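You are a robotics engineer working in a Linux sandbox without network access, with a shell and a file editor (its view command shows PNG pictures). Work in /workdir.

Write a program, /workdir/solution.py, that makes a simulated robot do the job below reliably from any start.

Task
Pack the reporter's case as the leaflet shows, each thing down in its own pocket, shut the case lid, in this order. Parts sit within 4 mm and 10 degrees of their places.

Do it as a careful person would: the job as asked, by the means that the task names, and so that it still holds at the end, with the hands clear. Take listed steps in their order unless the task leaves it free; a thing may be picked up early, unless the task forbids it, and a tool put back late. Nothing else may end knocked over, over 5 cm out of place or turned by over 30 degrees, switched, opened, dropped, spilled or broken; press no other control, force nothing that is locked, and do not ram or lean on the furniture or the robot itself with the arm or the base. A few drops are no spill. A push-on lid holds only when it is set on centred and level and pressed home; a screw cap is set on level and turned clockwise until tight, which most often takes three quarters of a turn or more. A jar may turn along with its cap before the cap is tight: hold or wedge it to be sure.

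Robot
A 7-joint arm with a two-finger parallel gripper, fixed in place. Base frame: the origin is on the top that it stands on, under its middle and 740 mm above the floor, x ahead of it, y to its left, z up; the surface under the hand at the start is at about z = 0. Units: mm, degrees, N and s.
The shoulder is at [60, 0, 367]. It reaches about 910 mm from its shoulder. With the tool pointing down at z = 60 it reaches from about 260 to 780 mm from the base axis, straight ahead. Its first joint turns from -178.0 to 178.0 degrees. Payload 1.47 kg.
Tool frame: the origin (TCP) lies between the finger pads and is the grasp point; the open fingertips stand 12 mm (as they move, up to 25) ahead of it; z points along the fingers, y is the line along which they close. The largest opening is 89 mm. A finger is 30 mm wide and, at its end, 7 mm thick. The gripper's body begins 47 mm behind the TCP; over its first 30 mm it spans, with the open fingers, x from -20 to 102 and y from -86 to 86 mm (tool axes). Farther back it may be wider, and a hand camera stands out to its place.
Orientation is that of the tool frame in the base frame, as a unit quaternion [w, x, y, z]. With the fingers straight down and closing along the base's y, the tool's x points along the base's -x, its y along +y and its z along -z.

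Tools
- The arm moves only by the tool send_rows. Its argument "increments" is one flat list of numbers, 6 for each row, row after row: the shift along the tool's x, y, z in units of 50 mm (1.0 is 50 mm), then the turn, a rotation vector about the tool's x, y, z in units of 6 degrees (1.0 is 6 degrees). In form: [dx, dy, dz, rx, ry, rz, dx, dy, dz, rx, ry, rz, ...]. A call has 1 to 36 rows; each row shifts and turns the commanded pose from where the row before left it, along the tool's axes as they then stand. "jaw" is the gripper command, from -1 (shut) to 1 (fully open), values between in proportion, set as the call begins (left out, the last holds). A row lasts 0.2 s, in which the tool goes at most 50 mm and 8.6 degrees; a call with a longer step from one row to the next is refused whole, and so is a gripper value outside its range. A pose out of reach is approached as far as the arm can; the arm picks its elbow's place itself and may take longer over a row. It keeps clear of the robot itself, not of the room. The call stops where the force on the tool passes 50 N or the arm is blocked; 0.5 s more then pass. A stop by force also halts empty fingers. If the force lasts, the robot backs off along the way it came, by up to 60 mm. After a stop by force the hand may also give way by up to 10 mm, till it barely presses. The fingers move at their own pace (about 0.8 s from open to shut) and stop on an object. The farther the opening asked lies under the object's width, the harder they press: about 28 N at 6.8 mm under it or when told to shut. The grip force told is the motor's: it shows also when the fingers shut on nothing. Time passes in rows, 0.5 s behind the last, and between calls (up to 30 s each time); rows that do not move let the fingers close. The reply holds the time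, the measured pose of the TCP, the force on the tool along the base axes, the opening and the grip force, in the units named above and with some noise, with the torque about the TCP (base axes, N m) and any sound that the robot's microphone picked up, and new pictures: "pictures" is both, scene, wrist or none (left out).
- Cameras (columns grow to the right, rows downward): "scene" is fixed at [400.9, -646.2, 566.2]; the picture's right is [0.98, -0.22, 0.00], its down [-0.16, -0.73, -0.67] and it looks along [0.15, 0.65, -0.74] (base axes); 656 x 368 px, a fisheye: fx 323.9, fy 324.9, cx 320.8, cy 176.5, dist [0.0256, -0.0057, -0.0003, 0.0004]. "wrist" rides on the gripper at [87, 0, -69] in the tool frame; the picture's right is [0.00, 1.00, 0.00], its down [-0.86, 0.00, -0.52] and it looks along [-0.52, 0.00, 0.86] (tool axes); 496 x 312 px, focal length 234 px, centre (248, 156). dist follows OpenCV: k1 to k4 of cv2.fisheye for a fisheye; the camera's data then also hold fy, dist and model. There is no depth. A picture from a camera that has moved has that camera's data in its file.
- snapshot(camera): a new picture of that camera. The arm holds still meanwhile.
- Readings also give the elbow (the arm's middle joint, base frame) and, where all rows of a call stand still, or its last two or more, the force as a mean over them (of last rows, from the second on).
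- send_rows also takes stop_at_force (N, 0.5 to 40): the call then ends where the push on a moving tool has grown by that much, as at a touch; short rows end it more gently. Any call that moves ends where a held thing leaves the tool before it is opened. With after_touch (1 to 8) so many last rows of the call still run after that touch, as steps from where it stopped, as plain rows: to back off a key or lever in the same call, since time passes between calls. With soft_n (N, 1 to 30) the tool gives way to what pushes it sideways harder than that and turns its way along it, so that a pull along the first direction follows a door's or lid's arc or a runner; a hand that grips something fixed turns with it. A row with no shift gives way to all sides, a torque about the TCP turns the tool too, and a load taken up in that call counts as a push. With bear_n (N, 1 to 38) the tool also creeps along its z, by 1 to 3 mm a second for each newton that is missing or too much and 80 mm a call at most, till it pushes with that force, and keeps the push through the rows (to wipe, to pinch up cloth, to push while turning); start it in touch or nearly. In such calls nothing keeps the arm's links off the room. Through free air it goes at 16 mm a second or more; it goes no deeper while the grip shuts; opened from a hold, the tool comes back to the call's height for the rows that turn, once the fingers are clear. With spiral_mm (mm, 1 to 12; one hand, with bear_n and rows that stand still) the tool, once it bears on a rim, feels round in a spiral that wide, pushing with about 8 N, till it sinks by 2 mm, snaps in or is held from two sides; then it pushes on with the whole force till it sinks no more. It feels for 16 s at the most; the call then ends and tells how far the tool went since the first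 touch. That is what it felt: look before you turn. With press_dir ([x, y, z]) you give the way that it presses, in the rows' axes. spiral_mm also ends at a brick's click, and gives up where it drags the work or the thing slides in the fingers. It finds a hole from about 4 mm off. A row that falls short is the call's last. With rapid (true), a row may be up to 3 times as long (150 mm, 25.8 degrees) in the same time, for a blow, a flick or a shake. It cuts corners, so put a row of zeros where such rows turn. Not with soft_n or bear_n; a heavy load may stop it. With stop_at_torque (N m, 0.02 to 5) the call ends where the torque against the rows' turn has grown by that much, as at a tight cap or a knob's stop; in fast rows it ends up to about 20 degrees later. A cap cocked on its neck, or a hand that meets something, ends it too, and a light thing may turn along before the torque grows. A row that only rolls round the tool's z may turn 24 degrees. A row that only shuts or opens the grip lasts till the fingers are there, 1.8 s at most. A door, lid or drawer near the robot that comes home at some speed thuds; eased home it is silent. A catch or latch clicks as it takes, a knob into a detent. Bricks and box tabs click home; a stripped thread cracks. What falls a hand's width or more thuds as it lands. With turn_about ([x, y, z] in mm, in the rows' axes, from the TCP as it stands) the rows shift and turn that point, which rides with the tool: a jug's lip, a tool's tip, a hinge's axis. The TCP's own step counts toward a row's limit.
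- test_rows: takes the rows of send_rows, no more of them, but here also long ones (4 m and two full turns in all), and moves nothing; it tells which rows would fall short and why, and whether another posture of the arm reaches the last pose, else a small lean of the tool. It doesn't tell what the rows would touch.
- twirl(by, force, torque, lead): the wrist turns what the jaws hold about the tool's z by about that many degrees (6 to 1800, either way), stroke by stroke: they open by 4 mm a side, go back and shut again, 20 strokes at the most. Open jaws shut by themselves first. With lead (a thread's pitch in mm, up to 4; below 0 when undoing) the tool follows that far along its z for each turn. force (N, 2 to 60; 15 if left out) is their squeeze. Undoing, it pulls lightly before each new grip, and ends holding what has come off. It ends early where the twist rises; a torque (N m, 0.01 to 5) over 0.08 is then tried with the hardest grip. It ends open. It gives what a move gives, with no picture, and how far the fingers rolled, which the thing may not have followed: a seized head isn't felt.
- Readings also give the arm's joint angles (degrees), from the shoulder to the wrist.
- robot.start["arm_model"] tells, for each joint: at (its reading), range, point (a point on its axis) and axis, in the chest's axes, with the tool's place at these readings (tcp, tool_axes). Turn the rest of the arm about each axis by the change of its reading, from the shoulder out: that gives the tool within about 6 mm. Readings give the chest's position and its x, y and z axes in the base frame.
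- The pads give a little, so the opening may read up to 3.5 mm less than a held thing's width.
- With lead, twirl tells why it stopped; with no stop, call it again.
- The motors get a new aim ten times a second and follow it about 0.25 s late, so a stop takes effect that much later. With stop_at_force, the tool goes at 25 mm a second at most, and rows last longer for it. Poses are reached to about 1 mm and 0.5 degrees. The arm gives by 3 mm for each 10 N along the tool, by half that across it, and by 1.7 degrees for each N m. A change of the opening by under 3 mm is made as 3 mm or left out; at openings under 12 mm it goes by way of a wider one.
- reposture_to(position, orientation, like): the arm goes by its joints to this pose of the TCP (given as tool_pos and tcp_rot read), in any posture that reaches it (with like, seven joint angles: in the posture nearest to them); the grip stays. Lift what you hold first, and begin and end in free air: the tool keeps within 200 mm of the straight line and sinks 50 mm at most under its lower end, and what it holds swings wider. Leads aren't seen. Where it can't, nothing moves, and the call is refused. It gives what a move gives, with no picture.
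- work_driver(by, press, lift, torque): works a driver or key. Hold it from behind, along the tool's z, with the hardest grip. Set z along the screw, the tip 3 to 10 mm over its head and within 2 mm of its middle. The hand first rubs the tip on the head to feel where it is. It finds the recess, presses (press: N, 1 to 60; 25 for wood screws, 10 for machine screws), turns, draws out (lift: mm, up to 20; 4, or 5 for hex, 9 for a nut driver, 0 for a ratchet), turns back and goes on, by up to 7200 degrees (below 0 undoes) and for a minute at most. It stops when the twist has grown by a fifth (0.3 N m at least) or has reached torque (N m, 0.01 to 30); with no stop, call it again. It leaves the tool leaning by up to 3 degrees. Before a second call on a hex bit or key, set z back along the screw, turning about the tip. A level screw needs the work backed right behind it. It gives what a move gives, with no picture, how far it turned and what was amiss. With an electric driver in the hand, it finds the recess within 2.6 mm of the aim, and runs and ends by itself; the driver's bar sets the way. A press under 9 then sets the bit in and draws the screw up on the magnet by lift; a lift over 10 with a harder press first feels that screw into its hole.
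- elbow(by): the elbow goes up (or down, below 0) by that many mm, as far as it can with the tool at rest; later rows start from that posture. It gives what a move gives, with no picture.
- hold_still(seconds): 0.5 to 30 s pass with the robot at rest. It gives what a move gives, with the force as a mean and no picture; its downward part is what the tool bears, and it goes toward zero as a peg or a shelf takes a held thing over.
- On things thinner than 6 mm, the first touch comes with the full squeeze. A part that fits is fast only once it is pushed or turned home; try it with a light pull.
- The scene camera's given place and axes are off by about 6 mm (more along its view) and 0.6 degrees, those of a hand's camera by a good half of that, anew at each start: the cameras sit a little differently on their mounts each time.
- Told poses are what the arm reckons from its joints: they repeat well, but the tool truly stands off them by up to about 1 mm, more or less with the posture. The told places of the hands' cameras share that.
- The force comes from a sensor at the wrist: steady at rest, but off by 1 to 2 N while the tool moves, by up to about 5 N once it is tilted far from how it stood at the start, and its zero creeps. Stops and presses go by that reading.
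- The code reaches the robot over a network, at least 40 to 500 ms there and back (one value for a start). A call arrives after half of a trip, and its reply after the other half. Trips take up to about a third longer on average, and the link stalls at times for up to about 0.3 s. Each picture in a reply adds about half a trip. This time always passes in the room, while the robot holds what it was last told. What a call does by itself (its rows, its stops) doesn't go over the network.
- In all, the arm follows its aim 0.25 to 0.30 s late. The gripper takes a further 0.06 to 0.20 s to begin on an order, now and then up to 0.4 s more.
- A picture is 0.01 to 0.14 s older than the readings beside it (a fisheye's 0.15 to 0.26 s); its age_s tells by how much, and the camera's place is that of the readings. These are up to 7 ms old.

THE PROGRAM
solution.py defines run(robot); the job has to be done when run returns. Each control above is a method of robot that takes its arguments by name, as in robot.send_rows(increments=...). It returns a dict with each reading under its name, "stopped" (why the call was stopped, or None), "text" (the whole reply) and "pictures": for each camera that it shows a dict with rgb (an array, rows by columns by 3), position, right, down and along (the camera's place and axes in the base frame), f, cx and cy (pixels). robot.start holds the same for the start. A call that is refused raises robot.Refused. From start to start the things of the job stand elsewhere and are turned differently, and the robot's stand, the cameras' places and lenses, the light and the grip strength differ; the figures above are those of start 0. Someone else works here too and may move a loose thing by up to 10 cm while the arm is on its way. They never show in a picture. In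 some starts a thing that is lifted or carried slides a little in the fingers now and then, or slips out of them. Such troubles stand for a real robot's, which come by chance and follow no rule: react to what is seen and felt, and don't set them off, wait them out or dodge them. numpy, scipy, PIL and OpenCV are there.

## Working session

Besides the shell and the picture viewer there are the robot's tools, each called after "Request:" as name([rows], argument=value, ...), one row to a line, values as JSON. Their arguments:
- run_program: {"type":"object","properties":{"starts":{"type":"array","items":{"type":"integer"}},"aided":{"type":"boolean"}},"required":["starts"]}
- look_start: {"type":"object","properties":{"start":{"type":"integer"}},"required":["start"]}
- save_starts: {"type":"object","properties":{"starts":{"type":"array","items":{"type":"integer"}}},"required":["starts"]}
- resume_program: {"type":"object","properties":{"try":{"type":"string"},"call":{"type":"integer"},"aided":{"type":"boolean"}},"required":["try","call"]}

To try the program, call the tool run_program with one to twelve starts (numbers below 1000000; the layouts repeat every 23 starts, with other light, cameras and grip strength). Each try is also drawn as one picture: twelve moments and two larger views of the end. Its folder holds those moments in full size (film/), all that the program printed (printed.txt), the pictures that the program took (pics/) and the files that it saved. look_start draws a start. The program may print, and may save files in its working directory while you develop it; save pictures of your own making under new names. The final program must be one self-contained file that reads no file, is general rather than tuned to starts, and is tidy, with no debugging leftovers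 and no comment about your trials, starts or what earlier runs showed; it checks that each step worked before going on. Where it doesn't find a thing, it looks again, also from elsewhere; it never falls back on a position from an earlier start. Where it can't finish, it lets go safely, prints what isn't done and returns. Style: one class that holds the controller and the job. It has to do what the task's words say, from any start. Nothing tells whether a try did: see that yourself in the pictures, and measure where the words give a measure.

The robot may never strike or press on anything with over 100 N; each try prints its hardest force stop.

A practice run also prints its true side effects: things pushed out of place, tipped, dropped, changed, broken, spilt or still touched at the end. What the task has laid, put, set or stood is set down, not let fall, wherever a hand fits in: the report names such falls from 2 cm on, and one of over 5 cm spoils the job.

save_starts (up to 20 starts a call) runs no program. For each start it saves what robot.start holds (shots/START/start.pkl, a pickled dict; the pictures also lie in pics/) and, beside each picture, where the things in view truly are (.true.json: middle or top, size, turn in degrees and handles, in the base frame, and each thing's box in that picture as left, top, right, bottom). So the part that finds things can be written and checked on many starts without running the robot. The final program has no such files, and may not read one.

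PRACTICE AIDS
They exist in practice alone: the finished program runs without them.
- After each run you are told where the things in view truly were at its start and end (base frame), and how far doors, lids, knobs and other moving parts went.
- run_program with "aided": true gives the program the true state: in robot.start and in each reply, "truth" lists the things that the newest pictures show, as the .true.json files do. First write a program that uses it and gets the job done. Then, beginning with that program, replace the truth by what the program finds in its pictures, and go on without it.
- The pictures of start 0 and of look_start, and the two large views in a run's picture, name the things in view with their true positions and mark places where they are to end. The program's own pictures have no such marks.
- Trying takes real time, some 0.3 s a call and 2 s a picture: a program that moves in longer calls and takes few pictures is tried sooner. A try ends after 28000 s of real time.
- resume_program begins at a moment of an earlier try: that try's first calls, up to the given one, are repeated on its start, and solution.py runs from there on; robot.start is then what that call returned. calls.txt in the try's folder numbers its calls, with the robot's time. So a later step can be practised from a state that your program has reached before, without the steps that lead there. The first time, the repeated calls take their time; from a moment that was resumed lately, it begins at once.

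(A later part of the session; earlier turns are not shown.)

```bash
cd /workdir && cat src/00_head.py src/10_geom.py src/20_arm.py
```

```text
"""Packs the reporter's case as its leaflet shows and shuts the lid.

Lengths are in mm, angles in degrees, poses are 4 x 4 matrices. The case frame lies on the table
under the case, with x from the hinge to the handle and y along the hinge.
"""
from functools import lru_cache
from itertools import islice, product
from types import SimpleNamespace as Record

import cv2
import numpy as np
from numpy.linalg import inv, norm
from scipy import ndimage
from scipy.spatial.transform import Rotation

UP = np.array([0.0, 0.0, 1.0])

# The arm: upper arm and forearm as (offset, length), then the wrist, the hand and its camera.
UPPER_ARM, FOREARM = (52.5, 293.0), (-77.5, 342.5)
WRIST_OFFSET, HAND_LENGTH = 76.0, 247.0
FULL_OPENING = 89.0

# The case and the board that it stands on.
BOARD_TOP, RACK_FLOOR, CRADLE_FLOOR, RACK_TOP, FOAM_TOP = 10.0, 14.0, 15.7, 28.0, 48.0
BOARD_SIZE = (314.0, 800.0)
CASE_MIDDLE, CASE_SIZE = (5.0, 0.0, 29.25), (190.0, 310.0, 38.5)
HINGE, LID_OPEN, SHUT_LID_TOP = (-94.0, 0.0, 50.0), 105.0, 81.0
LID_PARTS = [((99, 0, 18), (190, 310, 36)), ((202, 0, 17), (16, 70, 14))]
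RACKS = [((-120, -280, 19), (34, 170, 18)), ((-120, 280, 19), (36, 150, 18)),
         ((-45, 280, 19), (50, 150, 18))]
CRADLE = [((-56, -226, 19), (37, 12, 18)), ((-56, -344, 19), (37, 12, 18))]
NOTCH = [(0, 0, (300, 500, 68)), (-46, 0, (40, 400, 96)), (96, 0, (140, 400, 96)),
         (0, -68, (80, 100, 96)), (0, 118, (80, 200, 96))]

# Where the parts lie, beside the case, as (x from, x to, y from, y to), and how high they are carried.
SIDES = [(-215, 190, -450, -160), (-160, 190, 160, 480)]
INSIDE, EVERYWHERE = (-80, 90, -140, 145), (-280, 200, -560, 560)
CARRY_HEIGHT = 88.0

# How far the hand stands back before it takes a part, and how much wider it opens to let go.
APPROACH, RELEASE = 48.0, 4.0

# The opening asked for a soft part, which the full grip would squash.
SOFT_GRIP = {"muff": 28.0}

# Where a part that has met its pocket's rim is tried next, round the place that the camera gives.
TAPS = [(0, 0)] * 3 + [(1.5, 0), (-1.5, 0), (0.7, 1.3), (-0.7, -1.3), (-0.7, 1.3), (0.7, -1.3)]

# The parts, in their own frames: z is the axis of a round part and points up in a packed box.
SHAPES = {
    "battery": ("box", (100, 24, 30)), "microphone": ("round", (21, 21, 180)),
    "recorder": ("box", (108, 50, 30)), "cell": ("round", (14, 14, 49)),
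    "adaptor": ("round", (19, 19, 52)), "white wallet": ("box", (32, 12, 42)),
    "blue wallet": ("box", (32, 12, 42)), "red wallet": ("box", (32, 12, 42)),
    "cube": ("box", (38, 38, 34)), "muff": ("round", (40, 40, 46)),
    "pod": ("round", (40, 40, 26)), "tape": ("round", (42, 42, 25)),
}

# How the parts look: the profiles (z, radius) of the round ones, and the bevels of the boxes.
PROFILES = {
    "microphone": [(-90, 10), (30, 10), (31, 10.5), (90, 10.5)],
    "cell": [(-23.9, 7), (23.6, 7)],
    "adaptor": [(-25.2, 9.5), (25.6, 9.5)],
    "muff": [(-23, 16), (-19.8, 20), (10, 20), (20, 16.5)],
    "pod": [(-13, 17.5), (-11, 19.7), (10.5, 20), (13, 18)],
}
BEVELS = {"recorder": 2.8, "battery": 3.2}

# Printed edges, each with 1 where it is lighter inside or above, -1 where darker and 0 where either:
# panels (x from, x to, half width) and discs (x, radius) on the top, and bands (z) round the side.
PANELS = {"recorder": [(-51, -22, 20, 1), (-11.2, 28.2, 17.3, 1)]}
DISCS = {"recorder": [(39.3, 7, 0)], "cube": [(0, 11, -1)], "tape": [(0, 11, -1)], "adaptor": [(0, 7.7, -1)]}
BANDS = {"adaptor": [(3.7, -1), (15, 1)], "cell": [(11.1, 0)], "microphone": [(30, 1)]}


def ring(radius, z, count=8):
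    return [(radius * np.cos(a), radius * np.sin(a), z) for a in np.arange(count) * 2 * np.pi / count]


def flank(radius, *heights):
    return [(radius * np.cos(a), radius * np.sin(a), z) for z in heights for a in (-0.7, 0, 0.7)]


# The tones seen at points of a part, and contrasts as (face, dark points, light points).
# A round part is taken with its x towards the camera. White counts only on top, where the light falls.
PLAIN = {"battery": "teal", "blue wallet": "blue", "red wallet": "red", "muff": "yellow", "pod": "purple"}
TONES = {
    **{kind: [(tone, np.array(list(product((-0.27, 0.27), repeat=3))) * SHAPES[kind][1])]
       for kind, tone in PLAIN.items()},
    "white wallet": [("white", [(x * s, y * s, z * s) for s in (-1, 1) for a in (-10, 0, 10)
                                for x, y, z in ((a, 0, 21), (a, 6, 14), (a, 6, -14), (16, 0, a))])],
    "recorder": [("red", [(39, 0, 15)])],
    "microphone": [("grey", [(0, 0, z) for z in range(-75, 80, 25)])],
    "cell": [("green", flank(6, -18, -10, -2, 8)), ("bare", [(0, 0, 22)])],
    "adaptor": [("grey", [(0, 0, -15), (0, 0, 5), (0, 0, 22)])],
    "cube": [("white", ring(15, 17))],
    "tape": [("grey", ring(17, 12.5)), ("core", ring(7, 12.5))],
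}
CONTRASTS = {
    "recorder": [((0, 0, 1), [(x, y, 15) for x in (-16.5, -16.5, 33) for y in (-13, 13)],
                  [(x, y, 15) for x in (-30, -5, 22) for y in (-13, 13)])],
    "microphone": [((1, 0, 0), flank(10, -70, -30, 0, 22), flank(10, 35, 50, 70, 85))],
    "adaptor": [((0, 0, 1), ring(5.8, 26), ring(8.5, 26)), ((0, 0, 1), ring(13, 26), ring(8.5, 26)),
                ((1, 0, 0), flank(9.5, 7, 9, 12), flank(9.5, -15, -1, 20))],
    "cube": [((0, 0, 1), ring(6, 17), ring(15, 17))],
    "tape": [((0, 0, 1), ring(6, 12.5), ring(17, 12.5))],
}

# Contrasts too fine to search by, which tell a part's ends apart: a battery's dots, a wallet's seam,
# the metal beyond a cell's sleeve.
SEAM = [(face, [(x, y, z) for z in (11, 11)], [(x, y, z) for z in (8, 14)])
        for x, y, face in [(16 * s, y, (s, 0, 0)) for s in (-1, 1) for y in (-2, 0, 2)]
        + [(x, 6 * s, (0, s, 0)) for s in (-1, 1) for x in range(-12, 13, 4)]]
FINE_MARKS = {
    **{kind: SEAM for kind in SHAPES if "wallet" in kind},
    "battery": [((0, 0, 1), [(x, 6, 15) for x in range(20, 39, 2)], [(x, 0, 15) for x in range(20, 39, 2)])],
}
SLEEVE_MIDDLE = -6.9
BARE_METAL = [(np.sqrt(49 - y * y), y, z) for z in (15, 18, 21) for y in range(-5, 6)]

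# What a search for a part looks for first: a tone, or else many edges, at a point of it, or else on top.
CUES = {**{kind: (tone, (0, 0, 0)) for kind, tone in PLAIN.items()}, "white wallet": ("white", None),
        "recorder": ("red", (39, 0, 15)), "microphone": (None, (0, 0, 60)), "cell": ("green", (0, 0, -6)),
        "adaptor": (None, (0, 0, 20)), "cube": ("white", (13, 13, 17)), "tape": (None, (0, 0, 10))}
HUES = {"red": (2, 14), "yellow": (54, 26), "green": (128, 40), "teal": (186, 22), "blue": (217, 22),
        "purple": (275, 30), "core": (28, 25)}

# The match that a part has to reach where racks or other parts can look somewhat like it.
CLEAR_MATCH = {"white wallet": 0.68, "cube": 0.62, "red wallet": 0.55, "adaptor": 0.47, "recorder": 0.47,
               "tape": 0.47, "microphone": 0.42}

# The leaflet's steps: for each pocket its part, its middle (x, y) and the height of its floor.
LEAFLET = [
    [("battery", -3, -86, 34), ("microphone", -55, -52, 34), ("recorder", 59, -86, 34)],
    [("cell", x, -3, 18) for x in (-15, 15, 45, 75)] + [("adaptor", x, 35, 18) for x in (-11, 29, 69)],
    [("white wallet", 73, 73, 24), ("blue wallet", 32, 73, 24), ("red wallet", -9, 73, 24)],
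    [("cube", 65, 124, 32), ("muff", 3, 124, 24), ("pod", -57, 124, 37), ("tape", -57, 68, 37)],
]


class CasePacker:
    """The controller and the job."""

    def __init__(self, robot):
        self.robot = robot
        model = robot.start["arm_model"]
        self.shoulder = np.add(robot.start["chest position"], model["point"][0])
        self.joint_range = np.array(model["range"], float)
        self.note(robot.start)
        self.aim = self.tool.copy()
        self.mount = np.eye(4)
        self.lens = inv(self.tool) @ self.camera_pose(robot.start["pictures"]["wrist"])
        self.first_view = self.make_view(robot.start["pictures"]["wrist"])
        self.case = self.board = None
        self.lid_angle = LID_OPEN
        self.things, self.held = [], None
        self.case_views, self.barred = [], []
        self.steps = [[Record(kind=kind, x=x, y=y, floor=floor, thing=None)
                       for kind, x, y, floor in step] for step in LEAFLET]
        self.pockets = [pocket for step in self.steps for pocket in step]

    def say(self, *a): print('[%s]' % (len(getattr(self.robot, 'log', 'x')) - 1), *[np.round(x, 2).tolist() if isinstance(x, (float, np.ndarray, np.floating)) else x for x in a])  # DEV
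    dbg = {}  # DEV
    def rec(self, tag, kind, pose, view): self.dbg.setdefault('rec', []).append((tag, kind, pose.copy(), len(self.robot.log) - 1, self.case.copy(), [(t.kind, t.pose.copy(), bool(t.pocket)) for t in self.things if t is not self.held]))  # DEV
    # ------------------------------------------------------------------ geometry

    @staticmethod
    def shift(x, y, z):
        pose = np.eye(4)
        pose[:3, 3] = x, y, z
        return pose

    @staticmethod
    def turn(x=0.0, y=0.0, z=0.0):
        """The pose that turns by this rotation vector."""
        pose = np.eye(4)
        pose[:3, :3] = cv2.Rodrigues(np.radians([x, y, z]))[0]
        return pose

    @staticmethod
    def carry(pose, points):
        """Points taken from a frame (or a stack of frames) into its parent frame."""
        points = np.asarray(points, float)
        origin = pose[..., :3, 3] if points.ndim == 1 else pose[..., None, :3, 3]
        return points @ np.swapaxes(pose[..., :3, :3], -1, -2) + origin

    @staticmethod
    def angle(a, b):
        return np.degrees(np.arccos(np.clip(np.dot(a, b) / norm(a) / norm(b), -1, 1)))

    @staticmethod
    def turn_between(a, b):
        """The rotation vector from pose a to pose b, in the axes of a."""
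        return Rotation.from_matrix(a[:3, :3].T @ b[:3, :3]).as_rotvec(degrees=True)

    def nudged(self, pose, change):
        """The pose shifted along, and turned on the spot about, the base axes."""
        moved = self.turn(*change[3:]) @ pose
        moved[:3, 3] = pose[:3, 3] + change[:3]
        return moved

    def solid(self, pose, size, shape="box"):
        return Record(pose=pose, inward=inv(pose), half=np.array(size, float) / 2, round=shape == "round")

    def body(self, kind, pose):
        shape, size = SHAPES[kind]
        return self.solid(pose, size, shape)

    def distance(self, solid, points):
        """How far each point lies outside a solid (below 0: inside)."""
        local = np.abs(self.carry(solid.inward, points))
        z = local[..., 2] - solid.half[2]
        if solid.round:
            x = np.hypot(local[..., 0], local[..., 1]) - solid.half[0]
            y = np.minimum(x, 0)
        else:
            x, y = local[..., 0] - solid.half[0], local[..., 1] - solid.half[1]
        outside = np.sqrt(np.maximum(x, 0) ** 2 + np.maximum(y, 0) ** 2 + np.maximum(z, 0) ** 2)
        return outside + np.minimum(np.maximum(np.maximum(x, y), z), 0)

    def hidden(self, eye, points, solids, margin=1.0):
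        """Which points have a solid between them and the eye."""
        covered = np.zeros(len(points), bool)
        for solid in solids:
            start = self.carry(solid.inward, eye)
            way = self.carry(solid.inward, points) - start + 1e-9
            half = solid.half + margin
            ends = np.array([(-half - start) / way, (half - start) / way])
            enter, leave = ends.min(0).max(1), ends.max(0).min(1)
            if solid.round:
                square = (way[:, :2] ** 2).sum(1)
                nearest = -way[:, :2] @ start[:2] / square
                chord = np.sqrt(np.maximum(nearest ** 2 - (start[:2] @ start[:2] - half[0] ** 2) / square, 0))
                enter, leave = np.maximum(enter, nearest - chord), np.minimum(leave, nearest + chord)
            covered |= (enter < leave) & (leave > 0) & (enter < 1 - (2 + 3 * margin) / norm(way, axis=1))
        return covered

    def lid_pose(self, angle):
        return self.case @ self.shift(*HINGE) @ self.turn(y=-angle)

    def lid_solids(self):
        return [self.solid(self.lid_pose(self.lid_angle) @ self.shift(*at), size) for at, size in LID_PARTS]

    def racks(self):
        return [self.solid(self.board @ self.shift(*at), size) for at, size in RACKS]

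    def case_solid(self):
        return self.solid(self.case @ self.shift(*CASE_MIDDLE), CASE_SIZE)

    def foam(self, pocket=None):
        """The case as fingertips meet it: beside the microphone's pocket it has a notch for them."""
        if pocket is None or pocket.kind != "microphone":
            return [self.case_solid()]
        return [self.solid(self.case @ self.shift(pocket.x + x, pocket.y + y, 0), size) for x, y, size in NOTCH]

    def fixtures(self):
        """The lid, the leaflet, the shirt on the table, the robot's stand and mast, and the racks."""
        leaflet = self.board @ self.shift(-269, -339, 0) @ self.turn(z=-10) @ self.turn(y=-30)
        solids = [self.solid(leaflet @ self.shift(-10, 0, 150), (30, 430, 310)),
                  self.solid(self.board @ self.shift(-205, 600, 30), (210, 240, 60)),
                  self.solid(self.board @ self.shift(-205, 610, 70), (170, 170, 140), "round"),
                  self.solid(self.shift(-3, 45, 51), (286, 346, 102)),
                  self.solid(self.shift(-102, 174, 450), (60, 60, 700), "round"),
                  self.solid(self.shift(*self.shoulder[:2], 250), (140, 140, 320), "round")]
        solids += [self.solid(self.board @ self.shift(*at), size) for at, size in CRADLE]
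        return solids + self.racks() + self.lid_solids()

    def ground(self):
        return [self.solid(self.shift(0, 0, -500), (4000, 4000, 1000)),
                self.solid(self.board, BOARD_SIZE + (2 * BOARD_TOP,))]

    def obstacles(self, but=None):
        others = [thing for thing in self.things if thing is not but and thing is not self.held]
        return self.fixtures() + [self.body(thing.kind, thing.pose) for thing in others]

    def scenery(self, but=None):
        return self.obstacles(but) + self.foam()

    # ------------------------------------------------------------------ the arm's shape and reach

    def links(self, joints):
        """The tool's pose and the places of the elbow and the wrist at these joint angles."""
        elbow = (self.shift(*self.shoulder) @ self.turn(z=joints[0]) @ self.turn(y=joints[1])
                 @ self.turn(z=joints[2]) @ self.shift(UPPER_ARM[0], 0, UPPER_ARM[1]))
        wrist = elbow @ self.turn(y=joints[3]) @ self.shift(FOREARM[0], 0, FOREARM[1])
        tool = (wrist @ self.turn(z=joints[4]) @ self.turn(y=joints[5])
                @ self.shift(-WRIST_OFFSET, 0, HAND_LENGTH) @ self.turn(z=joints[6] + 180))
        return tool, elbow[:3, 3], wrist[:3, 3]

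    def postures(self, tools):
        """For a stack of tool poses: the joint angles with the elbow up, and whether they are usable."""
        axis = tools[:, :3, 2]
        flange = tools[:, :3, 3] - HAND_LENGTH * axis - self.shoulder
        upper, fore = norm(UPPER_ARM), norm(FOREARM)
        outward = np.cross(axis, np.cross(UP, flange))
        outward /= norm(outward, axis=1, keepdims=True) + 1e-9
        sideways = np.cross(axis, outward)

        def fold(swing):
            offset = np.cos(swing)[:, None] * outward + np.sin(swing)[:, None] * sideways
            wrist = flange - WRIST_OFFSET * offset
            span = norm(wrist, axis=1)
            bend = np.arccos(np.clip((span ** 2 - upper ** 2 - fore ** 2) / (2 * upper * fore), -1, 1))
            first = np.arctan2(wrist[:, 1], wrist[:, 0])
            lean = np.arccos(wrist[:, 2] / span) - np.arctan2(fore * np.sin(bend), upper + fore * np.cos(bend))
            slope = lean + bend - np.arctan2(*FOREARM)
            radial = np.c_[np.cos(first), np.sin(first), 0 * first]
            along = np.sin(slope)[:, None] * radial + np.cos(slope)[:, None] * UP
            elbow = upper * (np.sin(lean)[:, None] * radial + np.cos(lean)[:, None] * UP)
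            pivot = np.cross(offset, axis)
            return Record(offset=offset, wrist=wrist, span=span, first=first, lean=lean, slope=slope,
                          along=along, across=np.cross(UP, radial), elbow=elbow, pivot=pivot,
                          skew=(along * pivot).sum(1))

        def about(line, a, b):
            return np.arctan2((np.cross(a, b) * line).sum(1), (a * b).sum(1))

        swing = np.zeros(len(tools))
        for _ in range(8):
            skew = fold(swing).skew
            swing -= np.clip(skew * 1e-3 / (fold(swing + 1e-3).skew - skew + 1e-12), -0.4, 0.4)
        arm = fold(swing)
        second = arm.lean - np.arctan2(*UPPER_ARM)
        joints = np.degrees(np.c_[arm.first, second, 0 * second, arm.slope - second,
                                  about(arm.along, arm.across, arm.pivot), about(arm.pivot, arm.along, axis),
                                  about(axis, arm.offset, tools[:, :3, 0])])
        usable = ((np.abs(arm.skew) < 1e-3) & (arm.span < upper + fore - 6) & (np.abs(joints[:, 4]) < 100)
                  & (joints[:, 1] > -40) & (joints > self.joint_range[:, 0] + 6).all(1)
                  & (joints < self.joint_range[:, 1] - 6).all(1))
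        return Record(joints=joints, usable=usable, span=arm.span,
                      elbow=arm.elbow + self.shoulder, wrist=arm.wrist + self.shoulder)

    @staticmethod
    def tip(opening):
        """How far the fingertips stand ahead of the TCP: they swing on links 55 mm long."""
        return np.sqrt(55.0 ** 2 - (opening / 2 - 9) ** 2) - 29.9

    def finger_balls(self, opening):
        """Balls (x, y, z, radius) that outline the fingers and their links in the tool frame."""
        y, z = opening / 2, self.tip(opening)
        balls = [(x, y + out, z - back, 1) for x in (-14, -7, 0, 7, 14) for out, back in ((1, 1), (6, 1))]
        balls += [(x, y + 3.5, z - back, 3.5) for x in (-11.5, 11.5) for back in (8, 16, 24, 32)]
        balls += [(x, y + 12, z - back, 2) for x in (-7, 0, 7) for back in (9.5, 18, 27)]
        balls += [(x, y + out, z - back, 8) for x in (-9, 9) for out, back in ((10, 38), (18, 50), (27, 61))]
        balls += [(0, y + 29, z - 76, 12), (0, (y + 64) / 2, (z - 167) / 2, 14)]
        balls = np.array(balls, float)
        return np.vstack([balls, balls * (1, -1, 1, 1)])

    def hand_balls(self, opening):
        balls = [(0, y, -67, 20) for y in (-32, -11, 11, 32)] + [(0, y, -95, 32) for y in (-22, 0, 22)]
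        balls += [(0, y, -125, 39) for y in (-10, 10)] + [(0, 0, z, 50) for z in (-165, -205, -245, -270)]
        balls += [(x, y, -56, 8) for x in (-13, 24) for y in (-39, -13, 13, 39)] + [(0, y, -170, 13) for y in (-46, 46)]
        balls += [(-50, y, z, 8) for y in (-10, 10) for z in (-96, -108, -120)]
        balls += [(92, 0, -76, 22), (72, 0, -95, 12), (55, 0, -115, 12)]
        return np.vstack([self.finger_balls(opening), balls])

    def part_balls(self, kind, pose):
        """Points on the edges of a part, as balls without radius."""
        shape, size = SHAPES[kind]
        half = np.array(size) / 2
        levels = np.linspace(-1, 1, 2 + size[2] // 15)
        if shape == "round":
            points = [(np.cos(a), np.sin(a), z) for a in np.arange(8) * np.pi / 4 for z in levels]
        else:
            points = list(product(np.linspace(-1, 1, 2 + size[0] // 15), (-1, 0, 1), (-1, 1)))
        return np.c_[self.carry(pose, points * half), np.zeros(len(points))]

    def room(self, centres, radii, solids, enough=30.0):
        """For each of several sets of balls, its least distance from the solids, up to enough."""
        least = np.full(len(centres), enough)
        low, high = (centres - radii[:, None]).min(1), (centres + radii[:, None]).max(1)
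        for solid in solids:
            middle, extent = solid.pose[:3, 3], np.abs(solid.pose[:3, :3]) @ solid.half
            gap = np.maximum(low - middle - extent, middle - extent - high).max(1)
            near = (gap < least) & (least > -10)
            if near.any():
                least[near] = np.minimum(least[near], (self.distance(solid, centres[near]) - radii).min(1))
        return least

    def hand_room(self, tools, balls, solids, enough=30.0):
        return self.room(self.carry(tools, balls[:, :3]), balls[:, 3], solids, enough)

    def arm_room(self, elbows, wrists, solids):
        share = np.linspace(0, 1, 7)[None, :, None]
        return self.room(wrists[:, None] * (1 - share) + elbows[:, None] * share, np.full(7, 62.0), solids)
```

```bash
cd /workdir && cat src/80_job.py
```

```text
    # ------------------------------------------------------------------ keeping track of things

    def register(self, thing):
        """Notes a part as packed if it sits in a pocket of its own kind."""
        for pocket in self.pockets:
            if pocket.kind == thing.kind and not pocket.thing:
                seat = self.seat(pocket)
                turn = min(norm(self.turn_between(twin, thing.pose)) for twin in self.twins(thing.kind, seat))
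                if norm((seat - thing.pose)[:3, 3]) < 3.5 and turn < 9:
                    thing.pocket, pocket.thing = pocket, thing

    def track_case(self, views):
        """Brings the case's pose, and that of what is packed, up to date. Tells whether the views show it there."""
        solids = self.obstacles() + ([self.body(self.held.kind, self.tool @ self.held.grip)] if self.held else [])
        case, _, share, count = self.fit_case(self.case, views, (5, 3, 2, 2), solids)
        self.say(' case', (inv(self.case) @ case)[:2, 3], self.turn_between(self.case, case)[2], share, count)  # DEV
        if share > 0.55:
            self.move_case(case)
        return share > 0.55 or not count

    def move_case(self, case):
        for thing in self.things:
            if thing.pocket:
                thing.pose = case @ inv(self.case) @ thing.pose
        self.case = case

    def refind_case(self):
        """Looks from high up for a case that is no longer where it was."""
        views = self.survey(INSIDE, 3, 400)
        fits = [self.fit_case(case, views, (6, 4, 3, 2, 2)) for case in [self.case, *map(self.spot_case, views)]]
        case, _, share, _ = max(fits, key=lambda fit: fit[3])
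        self.say('refind case', (inv(self.case) @ case)[:2, 3], self.turn_between(self.case, case)[2], share)  # DEV
        if share > 0.45:
            self.move_case(case)

    def search(self, place=None):
        """Looks for the missing parts: round a place if one is given, then everywhere, near and far."""
        rounds = [([(area, 6) for area in SIDES], 250, 1.0),
                  ([(SIDES[1], 7), (INSIDE, 4), (SIDES[0], 7)], 215, 0.9), ([(EVERYWHERE, 16)], 290, 0.75)]
        if place is not None:
            x, y, _ = self.carry(inv(self.board), place)
            rounds.insert(0, ([((x - 140, x + 140, y - 140, y + 140), 5)], 235, 1.0))
        self.set_jaws(0)
        for areas, height, strictness in rounds:
            views = [view for area, count in areas for view in self.survey(area, count, height)]
            if not self.track_case(views):
                self.refind_case()
            elif self.case_views:
                self.case, self.mount, _, _ = self.fit_case(self.case, self.case_views + views, (3, 2, 2),
                                                            self.lid_solids(), unknowns=9)
                self.board = self.case
            self.case_views = []
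            bounds = np.array([area for area, _ in areas])
            self.detect(views, np.where([0, 1, 0, 1], bounds.max(0), bounds.min(0)), strictness)
            self.say('search', len(views), 'missing', list(filter(self.missing, SHAPES)))  # DEV
            if not any(map(self.missing, SHAPES)):
                break

    def refind(self, thing):
        """Forgets a part that doesn't seem to be where it was and looks for it. Tells whether it had moved."""
        self.say('REFIND', thing.kind)  # DEV
        self.things = [other for other in self.things if other is not thing]
        if thing.pocket:
            thing.pocket.thing = None
        self.search(thing.pose[:3, 3])
        self.say(' found', [(self.carry(inv(self.board), t.pose[:3, 3]).round(1).tolist(), round(self.angle(t.pose[:3, 2], UP)), bool(t.pocket)) for t in self.things[-1:] if t.kind == thing.kind])  # DEV
        return all(norm((other.pose - thing.pose)[:3, 3]) > 4 for other in self.things)

    def confirm(self, thing, view):
        """Refines a part's pose by a close view. Tells whether the view shows the part there."""
        solids = self.near(thing.pose[:3, 3], self.scenery(but=thing))
        if thing.level:
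            pose = self.fit_part(thing.kind, thing.pose, [view], (5, 3, 2), solids, np.eye(6)[[0, 1, 5]])
        else:
            pose = self.fit_part(thing.kind, thing.pose, thing.views + [view], (3, 2, 2), solids)
            pose = self.fit_part(thing.kind, pose, [view], (4, 2), solids, np.eye(6)[:2])
        score, shown = self.match(thing.kind, pose, [view], solids)
        self.say(' seen', pose[:3, 3] - thing.pose[:3, 3], self.turn_between(thing.pose, pose)[2], 'score', score, shown)  # DEV
        self.rec('seen', thing.kind, pose, view)  # DEV
        if score > 0.25:
            thing.pose = pose
        return score > 0.25

    def gone(self, thing, view):
        """Whether the view shows a loose part's place well, but not the part."""
        if thing.pocket or norm(thing.pose[:3, 3] - self.eye(view)) > 280:
            return False
        score, shown = self.match(thing.kind, thing.pose, [view], self.scenery(but=thing))
        return shown > 0.8 and score < 0.1

    # ------------------------------------------------------------------ taking and putting

    def holding(self):
        """Whether the fingers press and stand apart as the part in them should make them."""
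        return self.squeeze > 2 and 0.6 * self.held.width < self.opening < self.held.width + 3

    def let_go(self, opening):
        """Opens the jaws and draws the hand back."""
        self.set_jaws(opening)
        self.held = None
        self.glide(self.aim @ self.shift(0, 0, -APPROACH), 10)

    def take(self, thing, plan):
        """Looks at a part from close by, grips it and lifts it. Tells whether the hand now holds it."""
        self.say('take', thing.kind, 'cost', plan.cost, 'to', 'pocket' if plan.pocket else self.carry(inv(self.board), plan.target[:3, 3]), 'lean', *[self.angle((q @ plan.hold)[:3, 2], -UP) for q in (plan.source, plan.target)])  # DEV
        hold, back = inv(thing.pose) @ plan.source @ plan.hold, self.shift(0, 0, -APPROACH)
        self.set_jaws(plan.opening)
        if not self.travel(thing.pose @ hold @ back):
            self.say(' NO WAY')  # DEV
            self.barred.append(thing.pose @ hold)
            return False
        view = self.look()
        doubted = [other for other in self.things if other is not thing and self.gone(other, view)]
        if not self.confirm(thing, view):
            doubted = [thing]
        goal = thing.pose @ hold
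        if not doubted:
            self.glide(goal @ back)
            if self.touch(goal) < 2:
                self.set_jaws(SOFT_GRIP.get(thing.kind, 0))
                slack = (inv(self.tool) @ goal)[:3, 3] * (1, 0, 1)
                self.held, thing.grip, thing.width = thing, self.shift(*slack) @ inv(plan.hold), plan.width
                self.say(' grip', self.opening, self.force)  # DEV
                if self.holding():
                    self.rise()
                    return True
            self.let_go(plan.opening)
        if not self.refind(doubted[0] if doubted else thing):
            self.barred.append(goal)
        return False

    def check_grip(self, view, stops=()):
        """Measures how the held part sits in the fingers: as it was taken, slid down, or off to one side.

        One view hardly tells the last two apart. After a touch, the heights that can stop the part help.
        """
        kind, pose, closing = self.held.kind, self.tool @ self.held.grip, self.tool[:3, 1]
        across = np.cross(closing, UP) / norm(np.cross(closing, UP))
        down = np.cross(closing, across)
        level = np.array([(*closing, 0, 0, 0), (*across, 0, 0, 0)])
        sliding = np.array([level[0], (*down, 0, 0, 0), (0, 0, 0, *closing)])
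        if self.held.width not in SHAPES[kind][1]:
            sliding = np.eye(6)
        starts = [(0 * down, level * [[1], [0.05]], (3, 2))]
        starts += [(way * down, sliding, (5, 4, 3, 2, 2)) for way in (0, 4, 8)]
        starts += [(way * across, level, (5, 3, 2)) for way in (0, -5, 5)]
        squash = np.diag([1, self.opening / self.held.width if kind in SOFT_GRIP else 1, 1, 1])
        squash, solids = self.tool @ squash @ inv(self.tool), self.near(pose[:3, 3], self.scenery())
        fits = [self.fit_part(kind, squash @ self.shift(*way) @ pose, [view], reaches, solids, freedom)
                for way, freedom, reaches in starts]
        scores = np.array([self.match(kind, fit, [view], solids, colour=0)[0] for fit in fits])
        fits = inv(squash) @ fits
        for i, fit in enumerate(fits):
            way, foot = (fit - pose)[:3, 3], self.foot(kind, fit)
            unfelt = max(0, min([abs(foot - stop) for stop in stops], default=0) - 2)
            scores[i] -= (0.06 * (i > 0) + 0.02 * max(abs(way @ across), way[2]) + 0.04 * min(unfelt, 3)
                          + 0.012 * norm(self.turn_between(fit, pose)))
        best = fits[scores.argmax()] if scores.max() > 0.25 else pose
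        self.say(' in hand', stops, self.tool[:3, :3].T @ (best - pose)[:3, 3], self.held.grip[:3, :3] @ self.turn_between(pose, best), scores)  # DEV
        self.rec('held', kind, best, view)  # DEV
        self.held.grip = inv(self.tool) @ best

    def over(self, target, height):
        """The tool's pose that has the held part over a target pose, with its foot at this height."""
        return self.shift(0, 0, height - self.foot(self.held.kind, target)) @ target @ inv(self.held.grip)

    def held_foot(self):
        return self.foot(self.held.kind, self.tool @ self.held.grip)

    def bring(self, plan):
        """Carries the held part over its target and looks at both. Tells whether the plan still stands."""
        if not self.travel(self.over(plan.target, CARRY_HEIGHT)):
            self.say(' NO WAY')  # DEV
            self.barred.append(plan.target @ plan.hold)
            return False
        view, case = self.look(), self.case
        if not self.holding():
            return False
        self.check_grip(view)
        if plan.pocket and not self.track_case([view]):
            self.refind_case()
            return False
        plan.target = self.case @ inv(case) @ plan.target
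        x, y, z = (plan.target @ (inv(self.held.grip) - plan.hold))[:3, 3]
        return np.hypot(x, y) < 4 and z > -3 and norm(self.turn_between(inv(self.held.grip), plan.hold)) < 7

    def lower(self, plan):
        """Lowers the held part till it stands, feeling round a pocket's rim. Tells whether it is down."""
        floor, height = self.foot(self.held.kind, plan.target), CARRY_HEIGHT
        for number, (x, y) in enumerate(TAPS):
            target = self.shift(*self.tool[:3, :2] @ (x, y) * (1, 1, 0)) @ plan.target
            self.glide(self.over(target, height), 5)
            self.touch(self.over(target, floor - 9), step=4)
            self.say(' tap', number, 'off', self.case[:3, :3].T @ (self.tool @ self.held.grip - plan.target)[:3, 3], self.force, self.opening)  # DEV
            if not self.holding():
                return False
            if self.held_foot() < floor + 2.5 or not plan.pocket:
                return self.held_foot() < floor + 9
            view, grip, felt = self.look(), self.held.grip, self.held_foot()
            self.check_grip(view)
            if self.held_foot() < floor + 2.5:
                return True
            if max(felt, self.held_foot()) < FOAM_TOP - 6:
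                self.touch(self.shift(0, 0, floor - 5 - self.held_foot()) @ self.aim, force=12, step=2)
                if number or self.held_foot() < floor + 3:
                    return True
            elif felt > FOAM_TOP + 10 and self.held_foot() > FOAM_TOP + 6:
                return False
            elif felt > FOAM_TOP - 6:
                self.held.grip = grip
                self.check_grip(view, resting=FOAM_TOP)
            height = FOAM_TOP + 6
            self.glide(self.shift(0, 0, height - self.held_foot()) @ self.aim, 5)
        return False

    def deliver(self, plan):
        """Sets the held part down at the plan's target or, failing that, on the board."""
        thing, pocket = self.held, plan.pocket
        for attempt in range(6):
            if not self.holding():
                self.say(' LOST', self.opening)  # DEV
                self.held, thing.pose = None, self.shift(*(thing.pose + self.tool)[:3, 3] / 2)
                self.rise()
                self.refind(thing)
                return
            thing.pose = self.tool @ thing.grip
            if attempt:
                plan = pocket and attempt < 3 and self.plan_to_pocket(thing, pocket) or self.plan_to_board(thing) or plan
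            if self.bring(plan):
                if self.lower(plan):
                    break
                pocket = None
                self.rise()
        else:
            self.touch(self.shift(0, 0, -self.held_foot() - 5) @ self.aim)
        thing.pose = self.levelled(thing.kind, self.tool @ thing.grip)
        thing.pose[2, 3], thing.level, thing.views = plan.target[2, 3], True, []
        self.let_go(thing.width + RELEASE)
        if self.confirm(thing, self.look()):
            self.register(thing)
            if thing.pocket or not plan.pocket:
                return
        self.refind(thing)

    # ------------------------------------------------------------------ the job

    def next_move(self, pocket):
        """The part to move next, and how, to get this pocket filled: straight in, to a better place, or out of the way."""
        loose = [thing for thing in self.things if not thing.pocket]
        wanted = [thing for thing in loose if thing.kind == pocket.kind]
        beside = [thing for thing in loose if thing.kind != pocket.kind and any(
            self.distance(self.body(other.kind, other.pose), self.part_balls(thing.kind, thing.pose)[:, :3]).min() < 45
            for other in wanted)]
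        for things, planner in ((wanted, lambda thing: self.plan_to_pocket(thing, pocket)), (wanted, self.plan_to_board),
                                (beside, lambda thing: self.plan_to_board(thing, away=100))):
            options = [(thing, plan) for thing, plan in zip(things, map(planner, things)) if plan]
            if options:
                return min(options, key=lambda option: option[1].cost)
        return None, None

    def fill(self, pocket):
        """Brings a part of the right kind into the pocket."""
        for _ in range(8):
            if all(thing.pocket for thing in self.things if thing.kind == pocket.kind) and not pocket.thing:
                self.search()
            if pocket.thing:
                return
            thing, plan = self.next_move(pocket)
            if plan is None:
                self.say('NO PLAN', pocket.kind)  # DEV
                return
            if self.take(thing, plan):
                self.deliver(plan)

    def inspect(self):
        """Looks over the packed case, and looks again for any part that isn't seen in its pocket."""
        self.set_jaws(0)
        views = self.survey(INSIDE, 4, 240)
        for thing in [pocket.thing for pocket in self.pockets if pocket.thing]:
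            fit = self.measure(thing.kind, thing.pose, views, self.scenery(but=thing))
            self.say('inspect', thing.kind, self.case[:3, :3].T @ (fit.pose - self.seat(thing.pocket))[:3, 3], fit.level, fit.score)  # DEV
            if fit.score < 0.25 or norm((fit.pose - self.seat(thing.pocket))[:3, 3]) > 3.5:
                self.refind(thing)

    def pack(self):
        """Fills the pockets step by step. Tells whether all parts are seen to be in."""
        self.search()
        for _ in range(3):
            for step in self.steps:
                for pocket in step + step:
                    self.fill(pocket)
            self.inspect()
            if all(pocket.thing for pocket in self.pockets):
                return True
            if any(map(self.missing, SHAPES)):
                self.search()
        return False

    def lid_way(self, side, roll):
        """Tool poses for the shut fingers: down behind the lid, then round with it till it is nearly shut."""
        tips = [self.carry(self.lid_pose(angle), (np.interp(angle, (15, 55), (182, 168)),
                                                  np.interp(angle, (15, 55), (0, side)), LID_PARTS[0][1][2]))
                for angle in np.arange(LID_OPEN + 6, 9, -1.5)]
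        hand = self.turn(z=self.turn_between(np.eye(4), self.case)[2] + roll) @ self.turn(x=180)
        return np.array([self.shift(*tip + self.tip(0) * UP - 7 * self.case[:3, 0]) @ hand
                         for tip in [tips[0] + 90 * UP] + tips])

    def shut_lid(self):
        """Swings the lid over and presses it till its catch takes. Tells whether it then lies flat."""
        self.set_jaws(0)
        for side, roll in product((-90, -125, 90), (90, -90)):
            way = self.lid_way(side, roll)
            if self.postures(way).usable.all() and self.travel(way[0]):
                if self.touch(way[1]) < 3:
                    break
                self.glide(way[0])
        else:
            return False
        self.follow(way[2:38], stop_at_force=30)
        self.follow(self.line(self.aim, way[38], 5) + list(way[39:]), stop_at_force=30)
        self.lid_angle = 0
        flat = self.aim.copy()
        flat[2, 3] = SHUT_LID_TOP + self.tip(0)
        for force in (14, 22, 32, 40):
            self.touch(self.shift(0, 0, -16) @ flat, force, step=2)
            self.glide(self.shift(0, 0, 20) @ flat, 5)
            gap = self.touch(self.shift(0, 0, -8) @ flat, force=2, step=1.5) - 8
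            self.say('lid', force, 'gap', gap)  # DEV
            if abs(gap) < 2.5:
                break
        return abs(gap) < 2.5

    def do_job(self):
        undone = "the case was not found"
        try:
            if self.find_case():
                undone = "the lid is not shut"
                if self.pack() and self.shut_lid():
                    undone = None
                self.glide(self.shift(0, 0, max(0, 260 - self.aim[2, 3])) @ self.aim)
        except self.robot.Refused as refusal:
            print("The robot refused a move:", refusal)
            self.aim = self.tool.copy()
            if self.held:
                self.touch(self.shift(0, 0, -self.held_foot() - 5) @ self.aim)
                self.let_go(self.held.width + RELEASE)
        empty = ", ".join(pocket.kind for pocket in self.pockets if not pocket.thing)
        print(f"Not done: {undone}; not packed: {empty or 'nothing'}." if undone else "The case is packed and shut.")
```

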